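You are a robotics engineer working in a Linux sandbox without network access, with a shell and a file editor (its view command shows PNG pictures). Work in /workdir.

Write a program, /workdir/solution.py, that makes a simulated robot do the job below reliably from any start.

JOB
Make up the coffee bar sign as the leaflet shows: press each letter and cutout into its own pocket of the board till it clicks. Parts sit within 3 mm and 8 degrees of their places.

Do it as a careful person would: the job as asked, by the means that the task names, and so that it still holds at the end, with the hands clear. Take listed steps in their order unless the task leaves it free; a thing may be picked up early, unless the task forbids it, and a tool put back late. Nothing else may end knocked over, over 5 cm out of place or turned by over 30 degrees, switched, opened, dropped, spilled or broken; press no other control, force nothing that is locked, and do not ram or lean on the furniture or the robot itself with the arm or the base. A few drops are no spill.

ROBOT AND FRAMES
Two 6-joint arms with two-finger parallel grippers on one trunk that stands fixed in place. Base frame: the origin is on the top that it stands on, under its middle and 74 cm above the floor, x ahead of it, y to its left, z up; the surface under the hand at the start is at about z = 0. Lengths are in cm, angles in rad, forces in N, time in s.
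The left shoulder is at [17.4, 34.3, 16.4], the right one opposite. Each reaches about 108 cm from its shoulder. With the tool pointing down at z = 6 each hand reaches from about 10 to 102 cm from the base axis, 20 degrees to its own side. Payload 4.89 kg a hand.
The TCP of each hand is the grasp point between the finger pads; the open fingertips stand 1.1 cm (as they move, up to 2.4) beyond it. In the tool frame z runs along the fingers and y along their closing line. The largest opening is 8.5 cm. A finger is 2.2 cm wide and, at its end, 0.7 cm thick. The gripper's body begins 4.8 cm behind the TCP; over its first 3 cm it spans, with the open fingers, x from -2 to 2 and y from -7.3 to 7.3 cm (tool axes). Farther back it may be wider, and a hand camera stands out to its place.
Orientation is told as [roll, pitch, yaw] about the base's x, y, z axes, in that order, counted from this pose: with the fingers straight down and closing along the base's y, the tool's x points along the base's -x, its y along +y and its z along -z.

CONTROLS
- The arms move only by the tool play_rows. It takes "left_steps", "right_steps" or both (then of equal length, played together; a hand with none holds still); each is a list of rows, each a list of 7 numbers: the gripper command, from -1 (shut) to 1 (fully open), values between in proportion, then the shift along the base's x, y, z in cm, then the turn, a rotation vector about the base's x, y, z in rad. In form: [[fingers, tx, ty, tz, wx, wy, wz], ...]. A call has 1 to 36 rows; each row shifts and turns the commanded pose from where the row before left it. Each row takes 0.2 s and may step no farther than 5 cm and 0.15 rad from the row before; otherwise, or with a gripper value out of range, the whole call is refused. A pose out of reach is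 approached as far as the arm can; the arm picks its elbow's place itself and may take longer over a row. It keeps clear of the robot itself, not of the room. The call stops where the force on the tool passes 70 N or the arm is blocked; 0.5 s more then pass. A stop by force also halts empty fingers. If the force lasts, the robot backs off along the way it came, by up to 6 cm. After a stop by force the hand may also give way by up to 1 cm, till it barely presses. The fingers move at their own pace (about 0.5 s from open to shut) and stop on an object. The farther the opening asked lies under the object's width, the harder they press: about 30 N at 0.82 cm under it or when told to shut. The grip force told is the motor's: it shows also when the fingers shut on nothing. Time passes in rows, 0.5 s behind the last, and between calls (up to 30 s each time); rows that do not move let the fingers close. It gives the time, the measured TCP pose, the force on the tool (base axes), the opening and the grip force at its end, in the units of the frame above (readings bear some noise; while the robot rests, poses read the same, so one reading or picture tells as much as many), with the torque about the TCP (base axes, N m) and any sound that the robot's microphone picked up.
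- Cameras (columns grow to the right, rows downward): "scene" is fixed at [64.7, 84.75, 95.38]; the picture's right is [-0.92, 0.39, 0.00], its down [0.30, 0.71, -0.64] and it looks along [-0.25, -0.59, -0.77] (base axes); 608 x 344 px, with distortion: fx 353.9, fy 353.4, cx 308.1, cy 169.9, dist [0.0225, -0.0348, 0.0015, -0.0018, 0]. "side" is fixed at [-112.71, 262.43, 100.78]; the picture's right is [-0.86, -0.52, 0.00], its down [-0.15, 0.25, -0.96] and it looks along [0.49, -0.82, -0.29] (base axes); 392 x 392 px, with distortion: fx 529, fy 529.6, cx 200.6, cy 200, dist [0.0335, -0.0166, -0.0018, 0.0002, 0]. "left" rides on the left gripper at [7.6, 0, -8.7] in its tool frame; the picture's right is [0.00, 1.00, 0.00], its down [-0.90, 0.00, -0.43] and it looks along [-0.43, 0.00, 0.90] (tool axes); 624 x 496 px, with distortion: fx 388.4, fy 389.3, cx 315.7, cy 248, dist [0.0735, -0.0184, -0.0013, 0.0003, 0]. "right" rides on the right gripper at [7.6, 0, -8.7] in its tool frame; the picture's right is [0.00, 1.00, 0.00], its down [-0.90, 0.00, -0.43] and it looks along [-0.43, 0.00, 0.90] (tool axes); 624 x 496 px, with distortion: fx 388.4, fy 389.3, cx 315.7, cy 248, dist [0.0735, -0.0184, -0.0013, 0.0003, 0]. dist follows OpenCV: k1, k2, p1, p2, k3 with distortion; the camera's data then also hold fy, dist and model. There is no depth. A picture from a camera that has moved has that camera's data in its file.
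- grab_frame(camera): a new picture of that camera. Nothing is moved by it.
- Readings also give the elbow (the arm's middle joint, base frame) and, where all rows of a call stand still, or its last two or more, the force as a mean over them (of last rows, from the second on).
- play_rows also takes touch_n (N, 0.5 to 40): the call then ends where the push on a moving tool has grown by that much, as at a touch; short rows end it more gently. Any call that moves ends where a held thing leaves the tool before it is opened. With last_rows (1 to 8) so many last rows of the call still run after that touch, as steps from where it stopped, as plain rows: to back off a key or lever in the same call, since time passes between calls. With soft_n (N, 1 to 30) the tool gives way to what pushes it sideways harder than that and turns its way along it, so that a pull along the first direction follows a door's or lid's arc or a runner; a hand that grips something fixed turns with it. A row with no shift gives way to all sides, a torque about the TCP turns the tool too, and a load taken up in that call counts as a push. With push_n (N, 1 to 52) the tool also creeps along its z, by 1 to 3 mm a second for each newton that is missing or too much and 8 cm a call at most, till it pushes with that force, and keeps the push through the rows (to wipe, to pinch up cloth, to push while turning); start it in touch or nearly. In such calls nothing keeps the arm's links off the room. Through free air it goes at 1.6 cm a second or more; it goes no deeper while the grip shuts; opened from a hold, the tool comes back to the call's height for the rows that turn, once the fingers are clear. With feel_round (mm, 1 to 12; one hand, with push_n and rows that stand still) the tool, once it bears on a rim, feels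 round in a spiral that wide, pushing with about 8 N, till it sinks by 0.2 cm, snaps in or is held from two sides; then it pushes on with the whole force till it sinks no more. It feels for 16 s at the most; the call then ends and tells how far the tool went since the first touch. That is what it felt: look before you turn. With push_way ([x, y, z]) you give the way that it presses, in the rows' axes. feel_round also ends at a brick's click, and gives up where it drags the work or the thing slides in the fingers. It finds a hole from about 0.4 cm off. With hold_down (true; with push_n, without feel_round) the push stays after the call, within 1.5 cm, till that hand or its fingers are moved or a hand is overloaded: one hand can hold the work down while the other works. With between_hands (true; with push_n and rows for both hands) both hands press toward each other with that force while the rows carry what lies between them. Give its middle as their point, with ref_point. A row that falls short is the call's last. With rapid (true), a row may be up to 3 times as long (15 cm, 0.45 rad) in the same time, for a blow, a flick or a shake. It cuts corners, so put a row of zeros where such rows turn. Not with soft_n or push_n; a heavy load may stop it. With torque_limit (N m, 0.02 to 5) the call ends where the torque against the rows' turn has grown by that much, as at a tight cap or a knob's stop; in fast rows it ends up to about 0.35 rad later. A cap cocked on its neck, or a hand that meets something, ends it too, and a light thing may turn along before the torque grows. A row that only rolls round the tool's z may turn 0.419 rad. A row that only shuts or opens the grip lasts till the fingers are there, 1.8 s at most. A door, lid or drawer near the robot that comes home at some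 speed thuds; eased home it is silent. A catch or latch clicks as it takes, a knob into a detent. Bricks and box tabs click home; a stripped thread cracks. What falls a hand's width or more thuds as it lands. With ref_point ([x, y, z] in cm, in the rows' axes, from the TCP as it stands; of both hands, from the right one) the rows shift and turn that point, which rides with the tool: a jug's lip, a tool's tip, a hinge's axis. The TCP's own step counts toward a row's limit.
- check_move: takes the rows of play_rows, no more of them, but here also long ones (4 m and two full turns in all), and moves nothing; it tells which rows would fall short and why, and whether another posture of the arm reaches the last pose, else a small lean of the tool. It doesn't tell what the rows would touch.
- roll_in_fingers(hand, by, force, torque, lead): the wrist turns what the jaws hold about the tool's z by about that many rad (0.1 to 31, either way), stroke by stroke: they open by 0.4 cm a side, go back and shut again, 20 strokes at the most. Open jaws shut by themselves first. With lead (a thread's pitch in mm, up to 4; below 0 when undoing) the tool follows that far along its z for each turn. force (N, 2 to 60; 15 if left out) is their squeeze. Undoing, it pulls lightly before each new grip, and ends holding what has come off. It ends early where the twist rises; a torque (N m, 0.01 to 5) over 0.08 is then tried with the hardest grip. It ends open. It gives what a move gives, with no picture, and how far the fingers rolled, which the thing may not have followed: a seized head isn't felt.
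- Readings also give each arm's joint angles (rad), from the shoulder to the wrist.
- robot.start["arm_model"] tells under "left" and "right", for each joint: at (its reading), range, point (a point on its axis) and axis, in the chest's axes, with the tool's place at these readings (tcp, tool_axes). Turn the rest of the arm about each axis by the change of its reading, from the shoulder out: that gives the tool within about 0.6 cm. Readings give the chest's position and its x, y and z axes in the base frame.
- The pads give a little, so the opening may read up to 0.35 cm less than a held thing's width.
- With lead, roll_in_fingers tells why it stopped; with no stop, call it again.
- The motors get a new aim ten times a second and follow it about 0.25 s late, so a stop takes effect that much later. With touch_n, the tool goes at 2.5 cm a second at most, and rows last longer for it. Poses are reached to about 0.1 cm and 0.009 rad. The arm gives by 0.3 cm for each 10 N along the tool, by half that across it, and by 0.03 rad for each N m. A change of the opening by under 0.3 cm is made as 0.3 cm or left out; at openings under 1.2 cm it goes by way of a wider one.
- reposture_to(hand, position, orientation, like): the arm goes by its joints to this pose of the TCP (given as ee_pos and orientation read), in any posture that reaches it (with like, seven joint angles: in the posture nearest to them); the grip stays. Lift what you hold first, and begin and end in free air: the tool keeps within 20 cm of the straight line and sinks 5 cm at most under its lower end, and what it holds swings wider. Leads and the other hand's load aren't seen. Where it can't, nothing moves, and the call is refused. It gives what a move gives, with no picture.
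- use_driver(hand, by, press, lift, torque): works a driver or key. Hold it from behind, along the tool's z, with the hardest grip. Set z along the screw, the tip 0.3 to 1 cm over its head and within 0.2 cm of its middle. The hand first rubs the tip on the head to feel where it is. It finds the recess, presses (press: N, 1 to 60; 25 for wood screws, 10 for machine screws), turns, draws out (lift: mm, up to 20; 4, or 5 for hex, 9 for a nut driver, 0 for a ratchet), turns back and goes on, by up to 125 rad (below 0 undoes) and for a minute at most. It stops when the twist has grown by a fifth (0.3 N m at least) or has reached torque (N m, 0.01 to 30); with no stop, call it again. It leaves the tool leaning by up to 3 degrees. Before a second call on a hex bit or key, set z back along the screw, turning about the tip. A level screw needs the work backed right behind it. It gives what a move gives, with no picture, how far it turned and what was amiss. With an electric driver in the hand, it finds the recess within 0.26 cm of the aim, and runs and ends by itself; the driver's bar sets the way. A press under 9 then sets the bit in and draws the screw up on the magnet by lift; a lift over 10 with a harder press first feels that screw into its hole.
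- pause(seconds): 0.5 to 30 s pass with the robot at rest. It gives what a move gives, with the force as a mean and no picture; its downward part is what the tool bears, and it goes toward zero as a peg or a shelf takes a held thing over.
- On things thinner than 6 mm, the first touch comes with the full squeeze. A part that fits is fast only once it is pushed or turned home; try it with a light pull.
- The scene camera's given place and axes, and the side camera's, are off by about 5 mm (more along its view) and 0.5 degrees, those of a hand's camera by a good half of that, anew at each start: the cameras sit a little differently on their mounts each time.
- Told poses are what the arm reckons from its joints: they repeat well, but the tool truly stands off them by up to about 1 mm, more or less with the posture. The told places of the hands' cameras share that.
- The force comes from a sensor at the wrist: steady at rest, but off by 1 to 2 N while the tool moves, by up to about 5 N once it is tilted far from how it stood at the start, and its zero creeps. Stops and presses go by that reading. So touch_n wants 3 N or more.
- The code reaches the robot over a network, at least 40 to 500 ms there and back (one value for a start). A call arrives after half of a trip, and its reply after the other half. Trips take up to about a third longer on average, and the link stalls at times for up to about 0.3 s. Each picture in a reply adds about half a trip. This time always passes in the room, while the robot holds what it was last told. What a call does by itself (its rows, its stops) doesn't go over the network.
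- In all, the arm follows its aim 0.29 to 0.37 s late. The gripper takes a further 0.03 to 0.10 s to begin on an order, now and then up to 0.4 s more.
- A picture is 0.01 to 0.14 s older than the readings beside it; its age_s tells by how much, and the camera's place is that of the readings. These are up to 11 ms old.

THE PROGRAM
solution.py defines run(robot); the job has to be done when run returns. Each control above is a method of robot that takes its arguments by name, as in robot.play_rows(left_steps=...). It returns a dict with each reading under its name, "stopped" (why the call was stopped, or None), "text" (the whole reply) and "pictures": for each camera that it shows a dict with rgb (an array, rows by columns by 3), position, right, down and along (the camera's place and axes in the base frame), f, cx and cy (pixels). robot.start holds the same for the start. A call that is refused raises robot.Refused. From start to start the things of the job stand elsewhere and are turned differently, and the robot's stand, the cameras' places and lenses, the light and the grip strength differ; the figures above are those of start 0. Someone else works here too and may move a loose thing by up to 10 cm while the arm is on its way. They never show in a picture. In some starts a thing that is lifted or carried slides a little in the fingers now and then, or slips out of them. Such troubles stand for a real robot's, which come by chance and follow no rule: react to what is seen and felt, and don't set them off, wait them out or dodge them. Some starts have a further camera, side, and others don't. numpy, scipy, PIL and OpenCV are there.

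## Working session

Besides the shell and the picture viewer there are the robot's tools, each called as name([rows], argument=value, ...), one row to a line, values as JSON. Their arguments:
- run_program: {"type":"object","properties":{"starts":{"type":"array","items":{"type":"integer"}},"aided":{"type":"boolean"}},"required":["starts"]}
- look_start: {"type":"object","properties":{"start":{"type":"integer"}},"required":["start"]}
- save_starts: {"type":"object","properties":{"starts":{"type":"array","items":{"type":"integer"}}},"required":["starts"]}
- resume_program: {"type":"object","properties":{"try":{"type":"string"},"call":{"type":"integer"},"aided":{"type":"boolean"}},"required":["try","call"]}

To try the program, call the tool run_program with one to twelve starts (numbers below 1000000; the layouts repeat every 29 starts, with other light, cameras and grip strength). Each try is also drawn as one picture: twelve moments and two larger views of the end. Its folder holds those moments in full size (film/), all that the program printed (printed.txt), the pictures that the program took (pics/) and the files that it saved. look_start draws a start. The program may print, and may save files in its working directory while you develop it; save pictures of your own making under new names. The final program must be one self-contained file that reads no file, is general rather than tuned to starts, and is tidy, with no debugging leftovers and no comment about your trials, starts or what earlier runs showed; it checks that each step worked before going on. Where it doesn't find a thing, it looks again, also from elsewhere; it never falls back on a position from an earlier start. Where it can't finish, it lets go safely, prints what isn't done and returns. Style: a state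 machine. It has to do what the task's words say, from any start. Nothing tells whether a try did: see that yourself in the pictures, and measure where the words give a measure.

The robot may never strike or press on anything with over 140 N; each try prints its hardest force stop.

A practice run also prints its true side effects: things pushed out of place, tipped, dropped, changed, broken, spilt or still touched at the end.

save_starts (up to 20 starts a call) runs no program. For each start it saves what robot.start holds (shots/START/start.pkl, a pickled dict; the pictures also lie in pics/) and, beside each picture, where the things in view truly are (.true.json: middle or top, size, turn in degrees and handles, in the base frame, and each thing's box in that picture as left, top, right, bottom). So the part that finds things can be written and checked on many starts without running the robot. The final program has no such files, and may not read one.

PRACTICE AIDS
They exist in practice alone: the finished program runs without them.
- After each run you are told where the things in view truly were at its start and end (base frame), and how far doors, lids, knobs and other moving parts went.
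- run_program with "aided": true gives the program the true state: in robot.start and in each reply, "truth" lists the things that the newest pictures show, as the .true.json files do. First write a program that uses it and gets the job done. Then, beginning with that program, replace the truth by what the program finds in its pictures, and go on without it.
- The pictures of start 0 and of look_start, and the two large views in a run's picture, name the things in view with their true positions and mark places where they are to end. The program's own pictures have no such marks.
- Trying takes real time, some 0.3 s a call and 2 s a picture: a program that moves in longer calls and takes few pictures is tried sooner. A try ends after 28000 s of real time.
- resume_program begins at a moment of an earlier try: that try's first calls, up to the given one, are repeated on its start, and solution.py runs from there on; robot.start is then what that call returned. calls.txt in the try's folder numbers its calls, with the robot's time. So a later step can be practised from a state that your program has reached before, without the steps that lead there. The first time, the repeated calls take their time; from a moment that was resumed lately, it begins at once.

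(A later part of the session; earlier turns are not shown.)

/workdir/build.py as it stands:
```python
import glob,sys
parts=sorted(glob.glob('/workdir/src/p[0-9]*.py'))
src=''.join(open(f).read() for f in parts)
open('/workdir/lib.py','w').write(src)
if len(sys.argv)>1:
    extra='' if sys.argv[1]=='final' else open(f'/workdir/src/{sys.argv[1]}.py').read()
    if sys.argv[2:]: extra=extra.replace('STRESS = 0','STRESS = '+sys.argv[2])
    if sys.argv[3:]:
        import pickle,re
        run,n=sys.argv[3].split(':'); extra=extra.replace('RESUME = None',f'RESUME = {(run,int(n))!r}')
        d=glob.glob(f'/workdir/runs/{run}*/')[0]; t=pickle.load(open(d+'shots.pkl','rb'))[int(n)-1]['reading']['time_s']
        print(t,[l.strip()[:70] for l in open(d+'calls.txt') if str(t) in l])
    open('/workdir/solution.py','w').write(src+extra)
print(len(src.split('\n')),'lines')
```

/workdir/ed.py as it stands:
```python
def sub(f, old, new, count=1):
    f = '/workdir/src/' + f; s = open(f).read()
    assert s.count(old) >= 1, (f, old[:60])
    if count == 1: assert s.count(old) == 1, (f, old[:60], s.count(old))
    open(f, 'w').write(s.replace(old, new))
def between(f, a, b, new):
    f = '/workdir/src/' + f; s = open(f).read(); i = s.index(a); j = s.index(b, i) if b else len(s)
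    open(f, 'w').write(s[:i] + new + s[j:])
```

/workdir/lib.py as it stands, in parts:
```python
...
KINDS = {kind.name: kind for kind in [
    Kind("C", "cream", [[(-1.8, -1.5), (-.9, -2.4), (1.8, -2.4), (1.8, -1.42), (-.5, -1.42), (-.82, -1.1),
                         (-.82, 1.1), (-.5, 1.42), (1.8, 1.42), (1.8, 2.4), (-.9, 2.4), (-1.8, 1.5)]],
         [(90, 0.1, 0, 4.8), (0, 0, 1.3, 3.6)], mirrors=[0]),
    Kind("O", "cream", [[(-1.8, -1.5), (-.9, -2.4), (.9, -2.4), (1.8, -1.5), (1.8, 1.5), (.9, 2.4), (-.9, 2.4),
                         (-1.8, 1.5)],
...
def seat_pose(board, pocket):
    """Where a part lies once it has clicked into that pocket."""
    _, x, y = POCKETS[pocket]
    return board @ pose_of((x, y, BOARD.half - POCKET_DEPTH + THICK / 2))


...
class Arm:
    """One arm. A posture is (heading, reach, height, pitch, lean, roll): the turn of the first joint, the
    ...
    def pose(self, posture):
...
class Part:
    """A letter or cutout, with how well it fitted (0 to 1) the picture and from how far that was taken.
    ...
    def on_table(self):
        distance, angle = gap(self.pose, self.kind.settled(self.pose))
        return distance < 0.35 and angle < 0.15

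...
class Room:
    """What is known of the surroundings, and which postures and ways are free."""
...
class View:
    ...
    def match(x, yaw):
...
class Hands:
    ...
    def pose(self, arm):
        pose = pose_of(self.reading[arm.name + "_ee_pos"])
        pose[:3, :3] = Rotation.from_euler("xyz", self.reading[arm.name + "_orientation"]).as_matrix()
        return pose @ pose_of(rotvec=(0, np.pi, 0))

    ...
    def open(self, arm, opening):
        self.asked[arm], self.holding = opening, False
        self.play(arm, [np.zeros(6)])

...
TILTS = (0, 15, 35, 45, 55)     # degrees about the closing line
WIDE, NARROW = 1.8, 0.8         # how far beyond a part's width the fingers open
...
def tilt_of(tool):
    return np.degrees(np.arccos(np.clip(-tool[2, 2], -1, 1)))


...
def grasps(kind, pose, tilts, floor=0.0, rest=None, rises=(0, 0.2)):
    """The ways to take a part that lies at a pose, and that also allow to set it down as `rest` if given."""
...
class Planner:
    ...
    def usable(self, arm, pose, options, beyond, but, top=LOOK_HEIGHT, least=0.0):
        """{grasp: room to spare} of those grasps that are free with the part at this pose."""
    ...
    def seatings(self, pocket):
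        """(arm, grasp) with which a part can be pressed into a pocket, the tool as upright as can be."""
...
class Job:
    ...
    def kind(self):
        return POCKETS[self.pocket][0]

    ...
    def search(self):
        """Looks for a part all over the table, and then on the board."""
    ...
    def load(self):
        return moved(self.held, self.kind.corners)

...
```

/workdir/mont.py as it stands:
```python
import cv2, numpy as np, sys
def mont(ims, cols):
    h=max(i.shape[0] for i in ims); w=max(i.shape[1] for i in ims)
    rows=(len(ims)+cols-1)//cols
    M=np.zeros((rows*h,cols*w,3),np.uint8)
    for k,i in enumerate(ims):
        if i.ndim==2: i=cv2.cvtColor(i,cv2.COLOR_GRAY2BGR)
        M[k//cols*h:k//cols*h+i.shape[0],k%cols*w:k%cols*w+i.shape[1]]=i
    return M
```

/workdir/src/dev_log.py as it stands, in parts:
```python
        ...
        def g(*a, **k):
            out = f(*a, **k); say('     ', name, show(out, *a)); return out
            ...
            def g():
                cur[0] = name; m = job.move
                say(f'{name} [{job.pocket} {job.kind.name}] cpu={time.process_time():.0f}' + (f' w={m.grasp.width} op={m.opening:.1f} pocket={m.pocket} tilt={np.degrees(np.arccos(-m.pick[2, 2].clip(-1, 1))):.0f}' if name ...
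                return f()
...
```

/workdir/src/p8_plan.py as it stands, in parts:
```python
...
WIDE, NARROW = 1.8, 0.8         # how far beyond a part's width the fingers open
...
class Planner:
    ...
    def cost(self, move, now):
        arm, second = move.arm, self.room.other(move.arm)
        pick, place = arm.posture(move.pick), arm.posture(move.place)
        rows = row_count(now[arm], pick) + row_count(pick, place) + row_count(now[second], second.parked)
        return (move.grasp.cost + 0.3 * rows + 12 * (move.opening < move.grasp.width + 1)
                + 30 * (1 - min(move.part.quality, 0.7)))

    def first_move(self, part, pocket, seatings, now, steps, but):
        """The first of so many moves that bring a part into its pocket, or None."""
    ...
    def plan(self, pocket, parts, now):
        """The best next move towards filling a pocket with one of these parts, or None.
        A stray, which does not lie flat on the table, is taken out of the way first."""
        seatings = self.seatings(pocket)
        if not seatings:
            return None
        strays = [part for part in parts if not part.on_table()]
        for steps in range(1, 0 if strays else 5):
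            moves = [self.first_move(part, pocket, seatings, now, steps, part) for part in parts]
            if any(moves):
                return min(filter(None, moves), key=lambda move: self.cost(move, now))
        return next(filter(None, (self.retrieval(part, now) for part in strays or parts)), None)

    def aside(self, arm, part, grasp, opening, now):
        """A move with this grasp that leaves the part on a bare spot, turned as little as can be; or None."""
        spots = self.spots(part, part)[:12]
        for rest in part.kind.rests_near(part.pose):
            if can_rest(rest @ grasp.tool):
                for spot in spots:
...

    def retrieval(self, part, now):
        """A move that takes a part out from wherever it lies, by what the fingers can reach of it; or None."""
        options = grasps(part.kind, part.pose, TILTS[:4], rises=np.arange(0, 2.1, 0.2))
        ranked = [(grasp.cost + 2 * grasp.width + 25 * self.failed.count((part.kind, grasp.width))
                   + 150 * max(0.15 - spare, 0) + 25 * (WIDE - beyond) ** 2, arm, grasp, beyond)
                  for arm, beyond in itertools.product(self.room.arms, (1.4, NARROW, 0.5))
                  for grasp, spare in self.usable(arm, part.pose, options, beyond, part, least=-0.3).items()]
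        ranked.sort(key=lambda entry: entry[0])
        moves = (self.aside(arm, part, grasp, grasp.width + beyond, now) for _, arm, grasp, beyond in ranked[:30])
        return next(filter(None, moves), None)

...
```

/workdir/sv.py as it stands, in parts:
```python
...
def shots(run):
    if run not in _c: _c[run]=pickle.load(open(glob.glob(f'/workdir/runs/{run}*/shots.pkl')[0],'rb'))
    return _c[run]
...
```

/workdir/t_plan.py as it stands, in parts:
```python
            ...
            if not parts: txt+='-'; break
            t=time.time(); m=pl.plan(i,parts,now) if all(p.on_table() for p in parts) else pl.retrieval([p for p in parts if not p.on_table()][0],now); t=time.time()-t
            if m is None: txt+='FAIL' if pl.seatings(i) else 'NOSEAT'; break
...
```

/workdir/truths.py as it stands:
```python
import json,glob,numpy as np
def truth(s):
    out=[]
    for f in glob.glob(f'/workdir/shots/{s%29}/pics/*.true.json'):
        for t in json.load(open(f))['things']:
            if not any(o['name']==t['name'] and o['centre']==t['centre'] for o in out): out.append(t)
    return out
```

View /workdir/runs/022_start189/film.png

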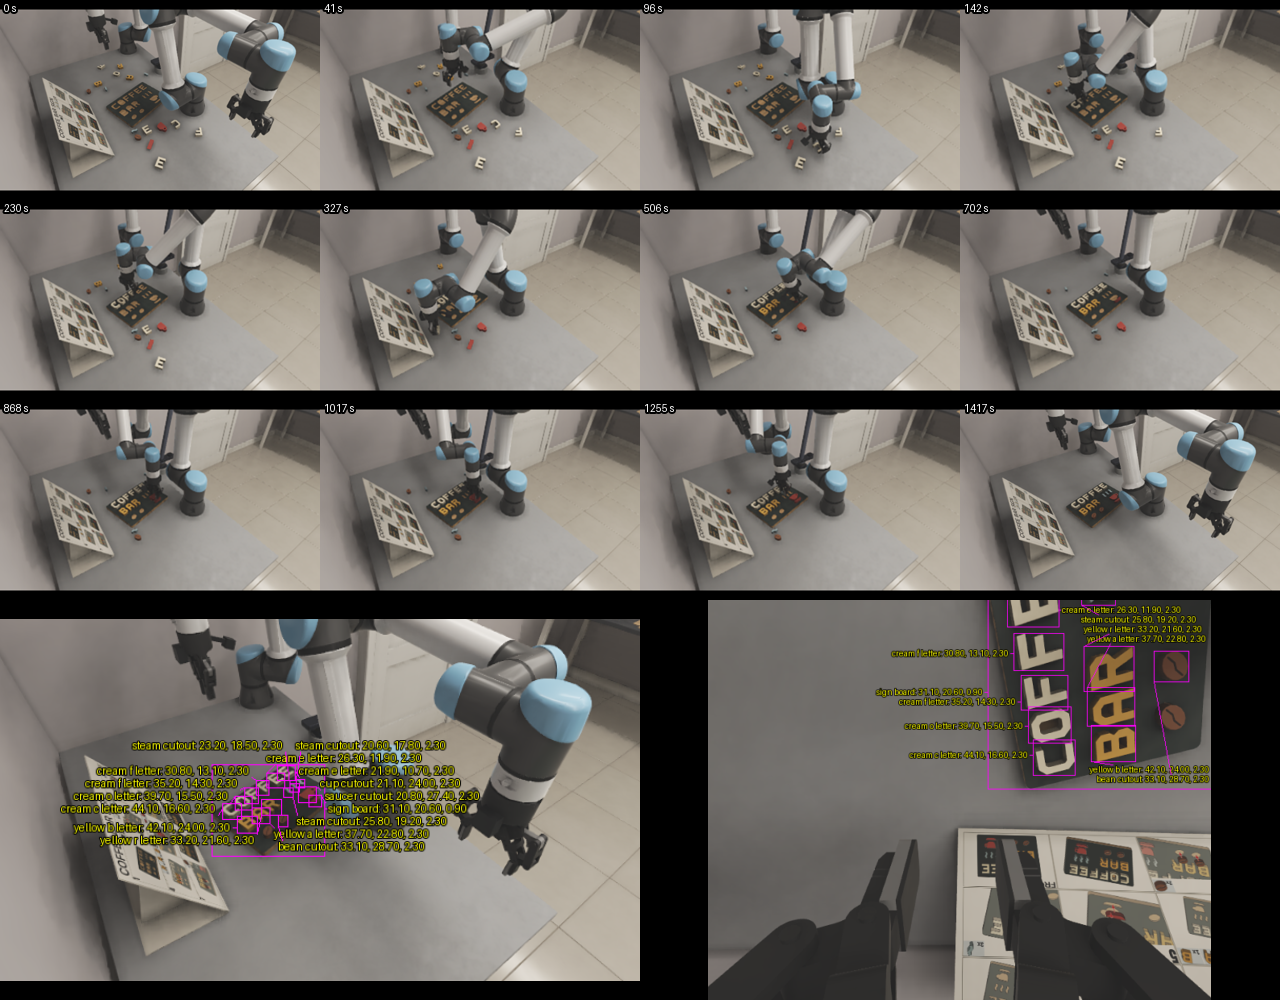

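```bash
cd /workdir && cat dv.py && cat > t_ret.py <<'E'
from dv import *
import pickle,glob,sys,time
def restore(run,n):
    S=pickle.load(open(glob.glob(f'/workdir/runs/{run}*/shots.pkl')[0],'rb')); e=S[n-1]; st=S[0]['start']
    arms=[Arm(k,st['arm_model'][k]) for k in ('left','right')]
    room=Room(arms,[p['position'] for k,p in st['pictures'].items() if k not in('left','right')])
    room.board,room.leaflet,room.filled=e['board'],e['leaflet'],set(e['filled'])
    room.loose=[Part(KINDS[k],*r) for k,*r in e['loose']]; room.right_wall=min(-57,room.board[1,3]-70)
    return arms,room,e
if __name__=='__main__':
    arms,room,e=restore('022_start189',67)
    pl=Planner(room); part=[p for p in room.loose if p.kind.name=='saucer'][0]
    part.pose=seat_pose(room.board,9)@part.kind.mirrors[0]; part.face_known=True
    now={a:a.parked for a in arms}
    print([(a.name,g.width,round(tilt_of(seat_pose(room.board,9)@g.tool))) for a,g in pl.seatings(9)])
    options = grasps(part.kind, part.pose, TILTS[:4], rises=np.arange(0, 2.1, 0.2))
    print(len(options))
    for arm in arms:
      for beyond in (1.4,NARROW,.5):
        u=pl.usable(arm,part.pose,options,beyond,part,least=-0.3)
        print(arm.name,beyond,[(g.width,round(tilt_of(part.pose@g.tool)),round(g.cost),round(s,2)) for g,s in u.items()])
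E
python t_ret.py
```

```text
import pickle,glob,numpy as np,cv2
from lib import *
from mont import mont
from truths import truth
MODEL=pickle.load(open('/workdir/shots/3/start.pkl','rb'))['arm_model']
class R0: start={}
def setup():
    arms=[Arm(n,MODEL[n]) for n in ('left','right')]; room=Room(arms,[]); return arms,room,Hands(R0,room)
def mkview(hands,entry):
    name,pic,reading=entry[:3]; hands.reading=reading
    return hands.look([a for a in hands.room.arms if a.name==name][0],pic)
def bgr(v,mask=True):
    im=v.rgb[...,::-1].copy()
    if mask: cv2.drawContours(im,cv2.findContours(v.hidden,cv2.RETR_LIST,cv2.CHAIN_APPROX_NONE)[0],-1,(0,255,0),1)
    return im
def true_parts(s):
    out=[]
    for t in truth(s):
        n=t['name'].split()
        if n[1]=='board': board=flat_pose(*t['centre'],np.radians(t['yaw'])); continue
        k=KINDS[n[1].upper() if n[2:]==['letter'] else n[0]]
        P=flat_pose(*t['centre'][:2],0,np.radians(t['yaw']))@(k.rests[-1] if t['tilt']>45 else k.rests[0])
        if not any(np.linalg.norm(p.pose[:2,3]-P[:2,3])<1 for p in out): out.append(Part(k,P))
    return board,out
[]
166
left 1.4 [(1.2, 45, 30, np.float64(-0.27)), (1.2, 45, 32, np.float64(-0.07)), (1.2, 45, 34, np.float64(0.13)), (1.2, 45, 36, np.float64(0.33)), (1.2, 45, 38, np.float64(0.53)), (1.2, 45, 42, np.float64(0.73)), (1.2, 45, 62, np.float64(0.93)), (1.2, 45, 79, np.float64(1.0)), (1.2, 35, 18, np.float64(-0.13)), (1.2, 35, 18, np.float64(-0.13)), (1.2, 35, 20, np.float64(0.07)), (1.2, 35, 20, np.float64(0.07)), (1.2, 35, 22, np.float64(0.27)), (1.2, 35, 22, np.float64(0.27)), (1.2, 35, 24, np.float64(0.47)), (1.2, 35, 24, np.float64(0.47)), (1.2, 35, 28, np.float64(0.67)), (1.2, 35, 28, np.float64(0.67)), (1.2, 35, 46, np.float64(0.87)), (1.2, 35, 46, np.float64(0.87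)), (1.2, 35, 62, np.float64(1.0)), (1.2, 35, 62, np.float64(1.0)), (1.2, 15, 3, np.float64(0.16)), (1.2, 15, 5, np.float64(0.36)), (1.2, 15, 11, np.float64(0.56)), (1.2, 15, 25, np.float64(0.76)), (1.2, 15, 39, np.float64(0.96)), (5.6, 15, 11, np.float64(0.16)), (5.6, 15, 11, np.float64(0.16)), (5.6, 15, 15, np.float64(0.36)), (5.6, 15, 15, np.float64(0.36)), (5.6, 15, 28, np.float64(0.56)), (5.6, 15, 28, np.float64(0.56)), (5.6, 15, 41, np.float64(0.76)), (5.6, 15, 41, np.float64(0.76)), (5.6, 15, 55, np.float64(0.96)), (5.6, 15, 55, np.float64(0.96)), (5.6, 35, 26, np.float64(-0.13)), (5.6, 35, 26, np.float64(-0.13)), (5.6, 35, 29, np.float64(0.07)), (5.6, 35, 29, np.float64(0.07)), (5.6, 35, 32, np.float64(0.27)), (5.6, 35, 32, np.float64(0.27)), (5.6, 35, 35, np.float64(0.47)), (5.6, 35, 35, np.float64(0.47)), (5.6, 35, 47, np.float64(0.67)), (5.6, 35, 47, np.float64(0.67)), (5.6, 35, 59, np.float64(0.87)), (5.6, 35, 59, np.float64(0.87)), (5.6, 35, 71, np.float64(1.0)), (5.6, 35, 71, np.float64(1.0)), (5.6, 45, 38, np.float64(-0.27)), (5.6, 45, 41, np.float64(-0.07)), (5.6, 45, 44, np.float64(0.13)), (5.6, 45, 46, np.float64(0.33)), (5.6, 45, 49, np.float64(0.53)), (5.6, 45, 56, np.float64(0.73)), (5.6, 45, 56, np.float64(-0.17)), (5.6, 45, 67, np.float64(0.93)), (5.6, 45, 67, np.float64(0.03)), (5.6, 45, 85, np.float64(1.0)), (5.6, 45, 85, np.float64(0.23))]
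left 0.8 [(1.2, 45, 30, np.float64(-0.27)), (1.2, 45, 32, np.float64(-0.07)), (1.2, 45, 34, np.float64(0.13)), (1.2, 45, 36, np.float64(0.33)), (1.2, 45, 38, np.float64(0.53)), (1.2, 45, 42, np.float64(0.73)), (1.2, 45, 62, np.float64(0.93)), (1.2, 45, 79, np.float64(1.0)), (1.2, 35, 18, np.float64(-0.13)), (1.2, 35, 18, np.float64(-0.13)), (1.2, 35, 20, np.float64(0.07)), (1.2, 35, 20, np.float64(0.07)), (1.2, 35, 22, np.float64(0.27)), (1.2, 35, 22, np.float64(0.27)), (1.2, 35, 24, np.float64(0.47)), (1.2, 35, 24, np.float64(0.47)), (1.2, 35, 28, np.float64(0.67)), (1.2, 35, 28, np.float64(0.67)), (1.2, 35, 46, np.float64(0.87)), (1.2, 35, 46, np.float64(0.87)), (1.2, 35, 62, np.float64(1.0)), (1.2, 35, 62, np.float64(1.0)), (1.2, 15, 3, np.float64(0.16)), (1.2, 15, 5, np.float64(0.36)), (1.2, 15, 11, np.float64(0.56)), (1.2, 15, 25, np.float64(0.76)), (1.2, 15, 39, np.float64(0.96)), (5.6, 15, 11, np.float64(0.16)), (5.6, 15, 11, np.float64(0.16)), (5.6, 15, 15, np.float64(0.36)), (5.6, 15, 15, np.float64(0.36)), (5.6, 15, 28, np.float64(0.56)), (5.6, 15, 28, np.float64(0.56)), (5.6, 15, 41, np.float64(0.76)), (5.6, 15, 41, np.float64(0.76)), (5.6, 15, 55, np.float64(0.96)), (5.6, 15, 55, np.float64(0.96)), (5.6, 35, 26, np.float64(-0.13)), (5.6, 35, 26, np.float64(-0.13)), (5.6, 35, 29, np.float64(0.07)), (5.6, 35, 29, np.float64(0.07)), (5.6, 35, 32, np.float64(0.27)), (5.6, 35, 32, np.float64(0.27)), (5.6, 35, 35, np.float64(0.47)), (5.6, 35, 35, np.float64(0.47)), (5.6, 35, 47, np.float64(0.67)), (5.6, 35, 47, np.float64(0.67)), (5.6, 35, 59, np.float64(0.87)), (5.6, 35, 59, np.float64(0.87)), (5.6, 35, 71, np.float64(1.0)), (5.6, 35, 71, np.float64(1.0)), (5.6, 45, 38, np.float64(-0.27)), (5.6, 45, 41, np.float64(-0.07)), (5.6, 45, 44, np.float64(0.13)), (5.6, 45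, 46, np.float64(0.33)), (5.6, 45, 49, np.float64(0.53)), (5.6, 45, 56, np.float64(0.73)), (5.6, 45, 56, np.float64(-0.17)), (5.6, 45, 67, np.float64(0.93)), (5.6, 45, 67, np.float64(0.03)), (5.6, 45, 85, np.float64(1.0)), (5.6, 45, 85, np.float64(0.23))]
left 0.5 [(1.2, 45, 30, np.float64(-0.27)), (1.2, 45, 32, np.float64(-0.07)), (1.2, 45, 34, np.float64(0.13)), (1.2, 45, 36, np.float64(0.33)), (1.2, 45, 38, np.float64(0.53)), (1.2, 45, 42, np.float64(0.73)), (1.2, 45, 62, np.float64(0.93)), (1.2, 45, 79, np.float64(1.0)), (1.2, 35, 18, np.float64(-0.13)), (1.2, 35, 18, np.float64(-0.13)), (1.2, 35, 20, np.float64(0.07)), (1.2, 35, 20, np.float64(0.07)), (1.2, 35, 22, np.float64(0.27)), (1.2, 35, 22, np.float64(0.27)), (1.2, 35, 24, np.float64(0.47)), (1.2, 35, 24, np.float64(0.47)), (1.2, 35, 28, np.float64(0.67)), (1.2, 35, 28, np.float64(0.67)), (1.2, 35, 46, np.float64(0.87)), (1.2, 35, 46, np.float64(0.87)), (1.2, 35, 62, np.float64(1.0)), (1.2, 35, 62, np.float64(1.0)), (1.2, 15, 3, np.float64(0.16)), (1.2, 15, 5, np.float64(0.36)), (1.2, 15, 11, np.float64(0.56)), (1.2, 15, 25, np.float64(0.76)), (1.2, 15, 39, np.float64(0.96)), (5.6, 15, 11, np.float64(0.16)), (5.6, 15, 11, np.float64(0.16)), (5.6, 15, 15, np.float64(0.36)), (5.6, 15, 15, np.float64(0.36)), (5.6, 15, 28, np.float64(0.56)), (5.6, 15, 28, np.float64(0.56)), (5.6, 15, 41, np.float64(0.76)), (5.6, 15, 41, np.float64(0.76)), (5.6, 15, 55, np.float64(0.96)), (5.6, 15, 55, np.float64(0.96)), (5.6, 35, 26, np.float64(-0.13)), (5.6, 35, 26, np.float64(-0.13)), (5.6, 35, 29, np.float64(0.07)), (5.6, 35, 29, np.float64(0.07)), (5.6, 35, 32, np.float64(0.27)), (5.6, 35, 32, np.float64(0.27)), (5.6, 35, 35, np.float64(0.47)), (5.6, 35, 35, np.float64(0.47)), (5.6, 35, 47, np.float64(0.67)), (5.6, 35, 47, np.float64(0.67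)), (5.6, 35, 59, np.float64(0.87)), (5.6, 35, 59, np.float64(0.87)), (5.6, 35, 71, np.float64(1.0)), (5.6, 35, 71, np.float64(1.0)), (5.6, 45, 38, np.float64(-0.27)), (5.6, 45, 41, np.float64(-0.07)), (5.6, 45, 44, np.float64(0.13)), (5.6, 45, 46, np.float64(0.33)), (5.6, 45, 49, np.float64(0.53)), (5.6, 45, 56, np.float64(0.73)), (5.6, 45, 56, np.float64(-0.17)), (5.6, 45, 67, np.float64(0.93)), (5.6, 45, 67, np.float64(0.03)), (5.6, 45, 85, np.float64(1.0)), (5.6, 45, 85, np.float64(0.23))]
right 1.4 [(1.2, 45, 30, np.float64(-0.27)), (1.2, 45, 30, np.float64(-0.27)), (1.2, 45, 32, np.float64(-0.07)), (1.2, 45, 32, np.float64(-0.07)), (1.2, 45, 34, np.float64(0.13)), (1.2, 45, 34, np.float64(0.13)), (1.2, 45, 36, np.float64(0.33)), (1.2, 45, 36, np.float64(0.33)), (1.2, 45, 38, np.float64(0.53)), (1.2, 45, 38, np.float64(0.53)), (1.2, 45, 42, np.float64(0.73)), (1.2, 45, 42, np.float64(0.73)), (1.2, 45, 62, np.float64(0.93)), (1.2, 45, 62, np.float64(0.93)), (1.2, 45, 79, np.float64(1.0)), (1.2, 45, 79, np.float64(1.0)), (1.2, 35, 18, np.float64(-0.13)), (1.2, 35, 18, np.float64(-0.13)), (1.2, 35, 20, np.float64(0.07)), (1.2, 35, 20, np.float64(0.07)), (1.2, 35, 22, np.float64(0.27)), (1.2, 35, 22, np.float64(0.27)), (1.2, 35, 24, np.float64(0.47)), (1.2, 35, 24, np.float64(0.47)), (1.2, 35, 28, np.float64(0.67)), (1.2, 35, 28, np.float64(0.67)), (1.2, 35, 46, np.float64(0.87)), (1.2, 35, 46, np.float64(0.87)), (1.2, 35, 62, np.float64(1.0)), (1.2, 35, 62, np.float64(1.0)), (1.2, 15, 3, np.float64(0.16)), (1.2, 15, 5, np.float64(0.36)), (1.2, 15, 11, np.float64(0.56)), (1.2, 15, 25, np.float64(0.76)), (1.2, 15, 39, np.float64(0.96)), (5.6, 15, 11, np.float64(0.16)), (5.6, 15, 11, np.float64(0.16)), (5.6, 15, 15, np.float64(0.12)), (5.6, 15, 15, np.float64(0.12)), (5.6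, 15, 28, np.float64(0.04)), (5.6, 15, 28, np.float64(0.04)), (5.6, 15, 41, np.float64(0.04)), (5.6, 15, 41, np.float64(0.04)), (5.6, 15, 55, np.float64(0.05)), (5.6, 15, 55, np.float64(0.05)), (5.6, 35, 26, np.float64(-0.13)), (5.6, 35, 26, np.float64(-0.13)), (5.6, 35, 29, np.float64(0.07)), (5.6, 35, 29, np.float64(0.07)), (5.6, 35, 32, np.float64(0.27)), (5.6, 35, 32, np.float64(0.27)), (5.6, 35, 35, np.float64(0.47)), (5.6, 35, 35, np.float64(0.47)), (5.6, 35, 47, np.float64(0.67)), (5.6, 35, 47, np.float64(0.67)), (5.6, 35, 59, np.float64(0.87)), (5.6, 35, 59, np.float64(0.87)), (5.6, 35, 71, np.float64(0.95)), (5.6, 35, 71, np.float64(0.95)), (5.6, 45, 38, np.float64(-0.27)), (5.6, 45, 41, np.float64(-0.07)), (5.6, 45, 44, np.float64(0.13)), (5.6, 45, 46, np.float64(0.33)), (5.6, 45, 49, np.float64(0.53)), (5.6, 45, 56, np.float64(0.73)), (5.6, 45, 56, np.float64(-0.17)), (5.6, 45, 67, np.float64(0.93)), (5.6, 45, 67, np.float64(0.03)), (5.6, 45, 85, np.float64(1.0)), (5.6, 45, 85, np.float64(0.23))]
right 0.8 [(1.2, 45, 30, np.float64(-0.27)), (1.2, 45, 30, np.float64(-0.27)), (1.2, 45, 32, np.float64(-0.07)), (1.2, 45, 32, np.float64(-0.07)), (1.2, 45, 34, np.float64(0.13)), (1.2, 45, 34, np.float64(0.13)), (1.2, 45, 36, np.float64(0.33)), (1.2, 45, 36, np.float64(0.33)), (1.2, 45, 38, np.float64(0.53)), (1.2, 45, 38, np.float64(0.53)), (1.2, 45, 42, np.float64(0.73)), (1.2, 45, 42, np.float64(0.73)), (1.2, 45, 62, np.float64(0.93)), (1.2, 45, 62, np.float64(0.93)), (1.2, 45, 79, np.float64(1.0)), (1.2, 45, 79, np.float64(1.0)), (1.2, 35, 18, np.float64(-0.13)), (1.2, 35, 18, np.float64(-0.13)), (1.2, 35, 20, np.float64(0.07)), (1.2, 35, 20, np.float64(0.07)), (1.2, 35, 22, np.float64(0.27)), (1.2, 35, 22, np.float64(0.27)), (1.2, 35, 24, np.float64(0.47)), (1.2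, 35, 24, np.float64(0.47)), (1.2, 35, 28, np.float64(0.67)), (1.2, 35, 28, np.float64(0.67)), (1.2, 35, 46, np.float64(0.87)), (1.2, 35, 46, np.float64(0.87)), (1.2, 35, 62, np.float64(1.0)), (1.2, 35, 62, np.float64(1.0)), (1.2, 15, 3, np.float64(0.16)), (1.2, 15, 5, np.float64(0.36)), (1.2, 15, 11, np.float64(0.56)), (1.2, 15, 25, np.float64(0.76)), (1.2, 15, 39, np.float64(0.96)), (5.6, 15, 11, np.float64(0.16)), (5.6, 15, 11, np.float64(0.16)), (5.6, 15, 15, np.float64(0.18)), (5.6, 15, 15, np.float64(0.18)), (5.6, 15, 28, np.float64(0.1)), (5.6, 15, 28, np.float64(0.1)), (5.6, 15, 41, np.float64(0.1)), (5.6, 15, 41, np.float64(0.1)), (5.6, 15, 55, np.float64(0.11)), (5.6, 15, 55, np.float64(0.11)), (5.6, 35, 26, np.float64(-0.13)), (5.6, 35, 26, np.float64(-0.13)), (5.6, 35, 29, np.float64(0.07)), (5.6, 35, 29, np.float64(0.07)), (5.6, 35, 32, np.float64(0.27)), (5.6, 35, 32, np.float64(0.27)), (5.6, 35, 35, np.float64(0.47)), (5.6, 35, 35, np.float64(0.47)), (5.6, 35, 47, np.float64(0.67)), (5.6, 35, 47, np.float64(0.67)), (5.6, 35, 59, np.float64(0.87)), (5.6, 35, 59, np.float64(0.87)), (5.6, 35, 71, np.float64(1.0)), (5.6, 35, 71, np.float64(1.0)), (5.6, 45, 38, np.float64(-0.27)), (5.6, 45, 41, np.float64(-0.07)), (5.6, 45, 44, np.float64(0.13)), (5.6, 45, 46, np.float64(0.33)), (5.6, 45, 49, np.float64(0.53)), (5.6, 45, 56, np.float64(0.73)), (5.6, 45, 56, np.float64(-0.17)), (5.6, 45, 67, np.float64(0.93)), (5.6, 45, 67, np.float64(0.03)), (5.6, 45, 85, np.float64(1.0)), (5.6, 45, 85, np.float64(0.23))]
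right 0.5 [(1.2, 45, 30, np.float64(-0.27)), (1.2, 45, 30, np.float64(-0.27)), (1.2, 45, 32, np.float64(-0.07)), (1.2, 45, 32, np.float64(-0.07)), (1.2, 45, 34, np.float64(0.13)), (1.2, 45, 34, np.float64(0.13)), (1.2, 45, 36, np.float64(0.33)), (1.2, 45, 36, np.float64(0.33)), (1.2, 45, 38, np.float64(0.53)), (1.2, 45, 38, np.float64(0.53)), (1.2, 45, 42, np.float64(0.73)), (1.2, 45, 42, np.float64(0.73)), (1.2, 45, 62, np.float64(0.93)), (1.2, 45, 62, np.float64(0.93)), (1.2, 45, 79, np.float64(1.0)), (1.2, 45, 79, np.float64(1.0)), (1.2, 35, 18, np.float64(-0.13)), (1.2, 35, 18, np.float64(-0.13)), (1.2, 35, 20, np.float64(0.07)), (1.2, 35, 20, np.float64(0.07)), (1.2, 35, 22, np.float64(0.27)), (1.2, 35, 22, np.float64(0.27)), (1.2, 35, 24, np.float64(0.47)), (1.2, 35, 24, np.float64(0.47)), (1.2, 35, 28, np.float64(0.67)), (1.2, 35, 28, np.float64(0.67)), (1.2, 35, 46, np.float64(0.87)), (1.2, 35, 46, np.float64(0.87)), (1.2, 35, 62, np.float64(1.0)), (1.2, 35, 62, np.float64(1.0)), (1.2, 15, 3, np.float64(0.16)), (1.2, 15, 5, np.float64(0.36)), (1.2, 15, 11, np.float64(0.56)), (1.2, 15, 25, np.float64(0.76)), (1.2, 15, 39, np.float64(0.96)), (5.6, 15, 11, np.float64(0.16)), (5.6, 15, 11, np.float64(0.16)), (5.6, 15, 15, np.float64(0.21)), (5.6, 15, 15, np.float64(0.21)), (5.6, 15, 28, np.float64(0.13)), (5.6, 15, 28, np.float64(0.13)), (5.6, 15, 41, np.float64(0.13)), (5.6, 15, 41, np.float64(0.13)), (5.6, 15, 55, np.float64(0.14)), (5.6, 15, 55, np.float64(0.14)), (5.6, 35, 26, np.float64(-0.13)), (5.6, 35, 26, np.float64(-0.13)), (5.6, 35, 29, np.float64(0.07)), (5.6, 35, 29, np.float64(0.07)), (5.6, 35, 32, np.float64(0.27)), (5.6, 35, 32, np.float64(0.27)), (5.6, 35, 35, np.float64(0.47)), (5.6, 35, 35, np.float64(0.47)), (5.6, 35, 47, np.float64(0.67)), (5.6,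 35, 47, np.float64(0.67)), (5.6, 35, 59, np.float64(0.87)), (5.6, 35, 59, np.float64(0.87)), (5.6, 35, 71, np.float64(1.0)), (5.6, 35, 71, np.float64(1.0)), (5.6, 45, 38, np.float64(-0.27)), (5.6, 45, 41, np.float64(-0.07)), (5.6, 45, 44, np.float64(0.13)), (5.6, 45, 46, np.float64(0.33)), (5.6, 45, 49, np.float64(0.53)), (5.6, 45, 56, np.float64(0.73)), (5.6, 45, 56, np.float64(-0.17)), (5.6, 45, 67, np.float64(0.93)), (5.6, 45, 67, np.float64(0.03)), (5.6, 45, 85, np.float64(1.0)), (5.6, 45, 85, np.float64(0.23))]
```

```bash
cd /workdir && python - <<'E'
from ed import *
sub('p8_plan.py','''        seatings = self.seatings(pocket)
        if not seatings:
            return None
        strays = [part for part in parts if not part.on_table()]
        for steps in range(1, 0 if strays else 5):
            moves = [self.first_move(part, pocket, seatings, now, steps, part) for part in parts]
            if any(moves):
                return min(filter(None, moves), key=lambda move: self.cost(move, now))
        return next(filter(None, (self.retrieval(part, now) for part in strays or parts)), None)
''','''        strays = [part for part in parts if not part.on_table()]
        if strays:
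            return self.retrieval(strays, now)
        seatings = self.seatings(pocket)
        if not seatings:
            return None
        for steps in range(1, 5):
            moves = [self.first_move(part, pocket, seatings, now, steps, part) for part in parts]
            if any(moves):
                return min(filter(None, moves), key=lambda move: self.cost(move, now))
        return self.retrieval(parts, now)
''')
sub('p8_plan.py','''    def retrieval(self, part, now):
        """A move that takes a part out from wherever it lies, by what the fingers can reach of it; or None."""
        options = grasps(part.kind, part.pose, TILTS[:4], rises=np.arange(0, 2.1, 0.2))
        ranked = [(grasp.cost + 2 * grasp.width + 25 * self.failed.count((part.kind, grasp.width))
                   + 150 * max(0.15 - spare, 0) + 25 * (WIDE - beyond) ** 2, arm, grasp, beyond)
                  for arm, beyond in itertools.product(self.room.arms, (1.4, NARROW, 0.5))
                  for grasp, spare in self.usable(arm, part.pose, options, beyond, part, least=-0.3).items()]
        ranked.sort(key=lambda entry: entry[0])
        moves = (self.aside(arm, part, grasp, grasp.width + beyond, now) for _, arm, grasp, beyond in ranked[:30])
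''','''    def retrieval(self, parts, now):
        """A move that takes one of these parts out from where it lies, by what the fingers can reach of it."""
        ranked = []
        for part in parts:
            options = grasps(part.kind, part.pose, TILTS[:4], rises=np.arange(0, 2.1, 0.2))
            ranked += [(grasp.cost + 2 * grasp.width + 25 * self.failed.count((part.kind, grasp.width))
                        + 150 * max(0.15 - spare, 0) + 25 * (WIDE - beyond) ** 2, arm, part, grasp, beyond)
                       for arm, beyond in itertools.product(self.room.arms, (1.4, NARROW, 0.5))
                       for grasp, spare in self.usable(arm, part.pose, options, beyond, part, least=-0.3).items()]
        ranked.sort(key=lambda entry: entry[0])
        moves = (self.aside(arm, part, grasp, grasp.width + beyond, now) for _, arm, part, grasp, beyond in ranked[:30])
''')
E
sed -i 's/m=pl.plan(i,parts,now) if all(p.on_table() for p in parts) else pl.retrieval(\[p for p in parts if not p.on_table()\]\[0\],now)/m=pl.plan(i,parts,now)/' t_plan.py
python build.py; cat > ins.sh <<'E'
#!/bin/bash
# compact insertion log: ins.sh run from to
./lg.sh $1 $2 $3 300 | grep -v "n=[0-9]*  t=.*off" | sed "s/{'touch_n': \([0-9]\)}/T\1/; s/{'push_n': \([0-9.]*\),[^}]*}/PUSH\1/; s/ at \[[^]]*\]\(.*off\)/\1/; s/ t=[0-9.]*//; s/   play //" | cut -c1-${4:-130}
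E
chmod +x ins.sh; ./ins.sh 022_start189 110 113 | head -60; echo; ./ins.sh 022_start182 55 59 | head -70
```

```text
2180 lines
   look #110 right
      near fit [-0.005,0.032,-0.05,-0.001,-0.002,-0.002] 0.91 96
r n=1  at [30.09,44.1,3.2] F=[0.8,0.4,0.3] op=3.8  
   look #111 right
      near fit [-0.019,0.03,-0.003,0.001,-0.0,0.002] 0.86 73
carry [10 cup] 
r n=3  at [30.12,44.15,7.83] F=[0.5,0.0,0.5] op=3.8  
r n=15  at [21.49,23.67,7.64] F=[0.6,0.3,-0.4] op=3.8  
align [10 cup] 
   look #112 right
      fit_held [0.005,-0.005,0.009,0.001,-0.001,0.007]
      fit_board [-0.029,0.01,0.039,0.0,0.0,-0.001] 0.78 163
insert [10 cup] 
r n=5 T6 F=[0.1,-0.1,0.5] op=3.8 off [-0.049,-0.007,1.427,-0.002,0.004,0.004]  
r n=14 T4 F=[0.6,0.0,1.6] op=3.8 off [0.011,0.053,0.267,-0.0,0.004,0.004] STOP 12: touch
r n=6 PUSH8.0 F=[-0.8,-2.6,8.0] op=3.8 off [0.001,0.053,0.257,0.001,-0.0,0.002]  
r n=8 T4 F=[0.3,0.0,0.8] op=3.8 off [0.111,0.063,0.377,0.0,0.002,0.004] STOP 5: touch
r n=6 PUSH8.0 F=[-1.0,-2.3,7.6] op=3.8 off [0.101,0.063,0.367,0.002,-0.002,0.002]  
r n=8 T4 F=[1.1,0.0,1.3] op=3.8 off [-0.069,-0.067,0.257,-0.003,0.002,-0.003] STOP 6: touch
r n=6 PUSH8.0 F=[0.9,-2.9,7.8] op=3.8 off [-0.059,-0.077,0.227,0.003,0.001,-0.001]  
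r n=8 T4 F=[0.6,1.1,0.7] op=3.8 off [0.011,-0.067,0.267,-0.007,0.0,-0.003] STOP 6: touch
r n=6 PUSH8.0 F=[0.0,-1.9,7.6] op=3.8 off [0.011,-0.057,0.257,-0.005,0.003,-0.002]  
r n=8 T4 F=[0.5,0.1,1.8] op=3.8 off [-0.009,0.093,0.297,-0.001,-0.003,-0.002] STOP 6: touch
r n=6 PUSH8.0 F=[-0.4,-2.9,7.9] op=3.8 off [-0.019,0.093,0.287,0.0,-0.005,-0.003]  
r n=8 T4 F=[0.4,0.1,1.2] op=3.8 off [0.191,0.083,0.357,0.002,0.001,0.004] STOP 6: touch
r n=6 PUSH8.0 F=[-1.3,-2.8,7.4] op=3.8 off [0.191,0.083,0.347,0.004,-0.002,0.003]  
r n=8 T4 F=[0.9,1.0,0.9] op=3.8 off [-0.189,-0.037,0.287,-0.006,0.006,0.004] STOP 6: touch
r n=6 PUSH8.0 F=[2.0,0.8,8.8] op=3.8 off [-0.179,-0.037,0.277,-0.003,0.009,0.003]  
r n=7 T4 F=[0.6,-0.1,2.1] op=3.8 off [-0.009,0.013,0.287,-0.003,-0.006,0.004] STOP 5: touch
r n=6 PUSH8.0 F=[0.5,-2.4,7.6] op=3.8 off [0.001,0.013,0.257,0.002,-0.004,0.004]  
r n=8 T4 F=[0.3,0.5,0.2] op=3.8 off [0.101,-0.077,0.327,-0.004,0.001,-0.005] STOP 6: touch
r n=6 PUSH8.0 F=[-3.0,-0.2,6.9] op=3.8 off [0.091,-0.067,0.317,-0.004,-0.001,-0.007]  
r n=8 T4 F=[0.4,0.1,0.7] op=3.8 off [-0.099,0.103,0.287,-0.0,-0.003,0.0] STOP 6: touch
r n=6 PUSH8.0 F=[0.3,-2.7,7.4] op=3.8 off [-0.089,0.093,0.257,0.006,-0.001,0.002]  
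r n=8 T4 F=[0.6,0.2,0.2] op=3.8 off [0.021,0.123,0.327,-0.002,0.005,0.002] STOP 5: touch
r n=6 PUSH8.0 F=[-1.2,-3.3,9.1] op=3.8 off [0.001,0.123,0.307,-0.0,0.0,0.0]  
r n=7 T4 F=[0.7,0.3,1.7] op=3.8 off [-0.049,-0.157,0.347,-0.0,0.0,0.0] STOP 5: touch
r n=6 PUSH8.0 F=[0.1,-0.5,7.6] op=3.8 off [-0.049,-0.137,0.337,-0.007,0.003,0.0]  
r n=8 T4 F=[1.0,0.4,1.6] op=3.8 off [0.051,-0.267,0.387,0.004,-0.002,0.0] STOP 5: touch
r n=6 PUSH8.0 F=[0.4,-1.3,7.9] op=3.8 off [0.051,-0.247,0.367,0.001,-0.001,0.002]  
r n=8 T4 F=[0.8,0.3,1.1] op=3.8 off [-0.059,0.343,0.367,0.001,-0.001,0.002] STOP 5: touch
r n=6 PUSH8.0 F=[0.3,-1.8,7.6] op=3.8 off [-0.059,0.343,0.357,0.001,-0.001,0.002]  
r n=8 T4 F=[0.4,0.2,0.6] op=3.8 off [0.381,0.113,0.367,0.001,-0.001,-0.007] STOP 6: touch
r n=6 PUSH8.0 F=[-0.9,-3.5,9.3] op=3.8 off [0.381,0.123,0.357,0.004,-0.002,-0.008]  
r n=8 T4 F=[0.9,0.5,1.5] op=3.8 off [-0.369,-0.117,0.357,-0.006,0.006,0.002] STOP 5: touch
r n=6 PUSH8.0 F=[1.0,-1.3,7.5] op=3.8 off [-0.359,-0.117,0.357,-0.004,0.008,0.004]  
r n=8 T4 F=[0.6,0.2,1.4] op=3.8 off [0.281,-0.017,0.377,0.001,0.001,0.002] STOP 5: touch
r n=6 PUSH8.0 F=[-1.0,-2.4,7.7] op=3.8 off [0.271,-0.027,0.367,0.002,-0.003,0.002]  
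r n=8 T4 F=[0.6,0.1,1.3] op=3.8 off [-0.239,0.093,0.367,0.002,-0.003,-0.007] STOP 6: touch
r n=6 PUSH8.0 F=[0.6,-1.7,7.7] op=3.8 off [-0.229,0.093,0.357,0.003,0.001,-0.005]  
r n=8 T4 F=[1.0,0.6,1.6] op=3.8 off [0.221,0.163,0.367,-0.005,0.003,0.002] STOP 6: touch
r n=6 PUSH8.0 F=[0.0,-1.4,7.6] op=3.8 off [0.221,0.153,0.357,-0.003,-0.001,0.002]  
r n=9 T4 F=[0.8,1.0,1.1] op=3.8 off [-0.219,-0.157,0.357,-0.005,0.003,0.001] STOP 7: touch
r n=6 PUSH8.0 F=[0.4,-0.4,7.3] op=3.8 off [-0.209,-0.137,0.327,-0.009,0.005,0.002]  
withdraw [10 cup] 
!!! SETBACK cup the part did not go into its pocket
r n=2  at [21.2,23.59,7.43] F=[0.9,0.0,0.6] op=3.8  
align [10 cup] 

   look #55 right
      near fit [0.036,-0.019,-0.073,-0.003,-0.004,0.009] 0.84 121
r n=1  at [35.76,-45.7,3.05] F=[0.6,-0.8,0.9] op=4.79  
   look #56 right
      near fit [0.033,-0.019,-0.053,-0.004,-0.005,0.013] 0.87 107
carry [6 B] 
r n=3  at [35.77,-45.66,7.77] F=[0.0,-0.3,0.1] op=4.79  
r n=27  at [48.95,-4.0,7.46] F=[0.8,-0.7,0.3] op=4.79  
align [6 B] 
   look #57 right
      fit_held [-0.025,0.011,-0.021,0.003,0.015,0.005]
      fit_board [-0.1,0.087,0.02,0.001,0.0,0.002] 0.91 210
insert [6 B] 
r n=5 T6 F=[0.3,-0.8,0.9] op=4.79 off [0.044,-0.02,1.44,0.002,-0.002,0.007]  
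r n=14 T4 F=[-0.2,0.0,1.3] op=4.79 off [0.054,-0.01,0.34,0.002,-0.002,0.007] STOP 11: touch
r n=6 PUSH8.0 F=[-2.4,-1.1,8.8] op=4.79 off [0.044,0.0,0.32,-0.001,-0.004,0.006]  
r n=9 T4 F=[0.1,-0.8,1.3] op=4.79 off [0.134,0.0,0.42,0.001,0.005,-0.003] STOP 5: touch
r n=12 T4 F=[-0.3,-0.9,1.9] op=4.79 off [-0.126,0.03,0.45,-0.002,-0.003,-0.003] STOP 8: touch
r n=12 T4 F=[0.5,0.3,1.1] op=4.79 off [-0.016,-0.12,0.74,0.001,0.003,0.005] STOP 6: touch
r n=14 T4 F=[-1.0,-0.3,1.2] op=4.79 off [-0.036,0.07,0.7,-0.002,-0.004,-0.001] STOP 8: touch
r n=14 T4 F=[0.0,-0.3,1.2] op=4.79 off [0.274,0.03,0.81,0.002,0.002,-0.003] STOP 7: touch
r n=15 T4 F=[1.0,-0.6,1.2] op=4.79 off [-0.196,0.03,0.74,0.002,0.002,-0.001] STOP 8: touch
r n=15 T4 F=[-0.7,-0.5,1.2] op=4.79 off [-0.006,0.0,0.72,0.002,0.002,-0.003] STOP 8: touch
r n=14 T4 F=[-0.1,-0.9,1.4] op=4.79 off [0.164,-0.12,0.8,-0.008,-0.006,0.005] STOP 8: touch
r n=14 T4 F=[-0.7,-1.1,1.4] op=4.79 off [-0.126,0.12,0.76,0.0,-0.001,-0.003] STOP 8: touch
r n=14 T4 F=[-0.2,-0.5,1.5] op=4.79 off [0.124,0.11,0.79,0.002,-0.001,-0.003] STOP 8: touch
r n=14 T4 F=[-0.1,0.0,1.2] op=4.79 off [-0.106,-0.1,0.74,0.002,-0.001,0.005] STOP 9: touch
r n=14 T4 F=[0.1,-0.6,2.0] op=4.79 off [-0.006,-0.23,0.81,-0.006,0.001,-0.003] STOP 8: touch
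r n=15 T4 F=[-0.3,-0.7,1.3] op=4.79 off [0.004,0.25,0.82,0.004,-0.002,0.005] STOP 8: touch
r n=15 T4 F=[-0.4,-0.7,1.9] op=4.79 off [0.354,-0.05,0.82,-0.004,0.006,-0.001] STOP 8: touch
r n=15 T4 F=[0.1,-0.4,1.7] op=4.79 off [-0.366,0.06,0.82,0.002,-0.005,-0.001] STOP 8: touch
r n=15 T4 F=[-0.5,-0.9,1.4] op=4.79 off [0.284,-0.17,0.79,0.005,0.002,-0.001] STOP 8: touch
r n=15 T4 F=[0.3,-0.4,1.2] op=4.79 off [-0.266,0.21,0.82,0.001,0.003,-0.002] STOP 9: touch
r n=15 T4 F=[-0.6,-0.9,1.2] op=4.79 off [0.324,0.08,0.82,-0.008,-0.004,0.0] STOP 8: touch
r n=15 T4 F=[0.0,-0.5,1.5] op=4.79 off [-0.306,-0.15,0.8,0.003,0.003,-0.001] STOP 8: touch
withdraw [6 B] 
!!! SETBACK B the part did not go into its pocket
r n=2  at [48.62,-4.01,7.61] F=[0.2,-0.5,0.5] op=4.79  
align [6 B] 
   look #58 right
      fit_held [-0.035,-0.004,0.48,-0.005,0.005,0.003]
      fit_board [0.013,-0.021,-0.022,-0.0,-0.0,0.001] 0.89 216
insert [6 B] 
r n=4 T6 F=[-0.3,-0.5,0.8] op=4.79 off [0.063,0.016,1.455,0.003,-0.002,0.001]  
r n=14 T4 F=[-0.5,-0.4,1.6] op=4.79 off [0.003,0.056,0.325,0.002,0.0,0.001] STOP 11: touch
r n=6 PUSH8.0 F=[-2.5,-1.5,8.8] op=4.79 off [-0.007,0.056,0.315,0.001,-0.004,0.001]  
r n=8 T4 F=[-0.1,-0.6,2.1] op=4.79 off [0.163,-0.014,0.345,0.001,-0.002,0.001] STOP 5: touch
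r n=6 PUSH8.0 F=[-2.4,-0.9,9.2] op=4.79 off [0.193,-0.004,0.345,-0.001,0.003,0.0]  
r n=9 T4 F=[-0.1,-0.1,1.5] op=4.79 off [-0.137,-0.004,-0.025,-0.001,0.003,0.0] STOP 9: touch
press [6 B] 
r n=6 PUSH22.0 F=[-2.0,-3.9,20.6] op=4.79 off [-0.127,0.026,-0.265,-0.002,-0.002,0.0]  snap
release [6 B] 
r n=1  at [48.84,-3.86,4.6] F=[-0.2,-0.2,0.8] op=5.61  
r n=1  at [48.82,-3.94,6.55] F=[-0.2,-0.6,1.2] op=5.61  
choose [6 B] 
approach [7 A] 
r n=12  at [54.99,-42.26,10.03] F=[-0.3,-0.4,1.3] op=6.6  
look_below [7 A] 
```

```bash
cd /workdir && cat > t_ins.py <<'E'
import sys,re,glob,collections,numpy as np
rows=[]
for r in sys.argv[1:]:
  for f in sorted(glob.glob(f'runs/{r}*/log.txt')):
    L=open(f).read().split('\n'); i=0
    while i<len(L):
        m=re.match(r'insert \[(\d+) (\w+)\]',L[i])
        if m:
            j=i+1; pr=[]
            while L[j].startswith('   '):
                if "'touch_n': 4" in L[j]: pr.append(eval(re.search(r'off (\[.*?\])',L[j])[1])); arm=L[j].split()[1]
                j+=1
            end=L[j].split()[0]; fin=None
            if end=='press':
                k=j+1
                while L[k].startswith('   '):
                    o=re.search(r'off (\[.*?\])',L[k])
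                    if o: fin=eval(o[1])
                    k+=1
                end=L[k].split()[0]
            rows.append((f.split('/')[1],m[2],arm,len(pr),end,pr,fin))
        i+=1
c=collections.Counter(r[3] for r in rows); print(len(rows),sorted(c.items()))
by=collections.defaultdict(list)
for r in rows: by[r[1]].append(r[3])
for k,v in by.items(): print(k,len(v),'first',sum(x==1 for x in v),sorted(x for x in v if x>1))
for r in rows:
    if r[3]>5 or r[4]!='release': print(r[0],r[1],r[2],r[3],r[4],[round(p[2],2) for p in r[5]][:20],r[5][-1][:2] if r[5] else '')
E
python t_ins.py 019 021 022
```

```text
251 [(1, 222), (2, 1), (3, 14), (4, 3), (6, 1), (8, 3), (20, 7)]
C 16 first 14 [8, 20]
O 15 first 12 [3, 3, 8]
F 30 first 28 [3, 6]
E 30 first 28 [3, 3]
B 16 first 12 [3, 3, 3, 20]
A 15 first 15 []
R 15 first 12 [3, 3, 3]
saucer 20 first 19 [3]
cup 19 first 13 [3, 3, 20, 20, 20, 20]
steam 45 first 40 [4, 4, 4, 8, 20]
bean 30 first 29 [2]
021_start176 O r 8 release [0.27, 0.49, 0.53, 0.6, 0.55, 0.59, 0.6, 0.24] [0.002, 0.014]
021_start179 C r 20 withdraw [0.41, 0.4, 0.3, 0.41, 0.41, 0.41, 0.38, 0.4, 0.41, 0.38, 0.41, 0.4, 0.41, 0.41, 0.41, 0.39, 0.38, 0.41, 0.39, 0.4] [-0.093, 0.258]
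022_start182 C l 8 release [0.37, 0.47, 0.43, 0.43, 0.45, 0.48, 0.45, 0.06] [-0.038, 0.037]
022_start182 B r 20 withdraw [0.34, 0.42, 0.45, 0.74, 0.7, 0.81, 0.74, 0.72, 0.8, 0.76, 0.79, 0.74, 0.81, 0.82, 0.82, 0.82, 0.79, 0.82, 0.82, 0.8] [-0.306, -0.15]
022_start186 F r 6 release [0.31, 0.3, 0.27, 0.64, 0.68, 0.27] [-0.024, 0.285]
022_start186 steam l 20 withdraw [0.49, 0.49, 0.48, 0.37, 0.46, 0.46, 0.47, 0.47, 0.48, 0.48, 0.46, 0.39, 0.46, 0.48, 0.47, 0.47, 0.49, 0.48, 0.47, 0.47] [0.118, -0.209]
022_start188 steam l 8 release [0.46, 0.45, 0.48, 0.39, 0.45, 0.46, 0.46, 0.08] [0.032, -0.012]
022_start189 cup r 20 withdraw [0.27, 0.38, 0.26, 0.27, 0.3, 0.36, 0.29, 0.29, 0.33, 0.29, 0.33, 0.35, 0.39, 0.37, 0.37, 0.36, 0.38, 0.37, 0.37, 0.36] [-0.219, -0.157]
022_start189 cup r 20 withdraw [0.34, 0.4, 0.33, 0.31, 0.36, 0.4, 0.33, 0.34, 0.36, 0.33, 0.42, 0.32, 0.42, 0.4, 0.41, 0.37, 0.41, 0.41, 0.39, 0.38] [-0.18, -0.179]
022_start189 cup r 20 withdraw [0.34, 0.41, 0.3, 0.33, 0.33, 0.41, 0.33, 0.28, 0.4, 0.36, 0.36, 0.38, 0.36, 0.39, 0.4, 0.41, 0.41, 0.38, 0.39, 0.35] [-0.222, -0.185]
022_start189 cup r 20 withdraw [0.32, 0.43, 0.31, 0.29, 0.33, 0.42, 0.4, 0.29, 0.43, 0.33, 0.42, 0.33, 0.4, 0.39, 0.43, 0.39, 0.42, 0.41, 0.4, 0.41] [-0.227, -0.256]
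```

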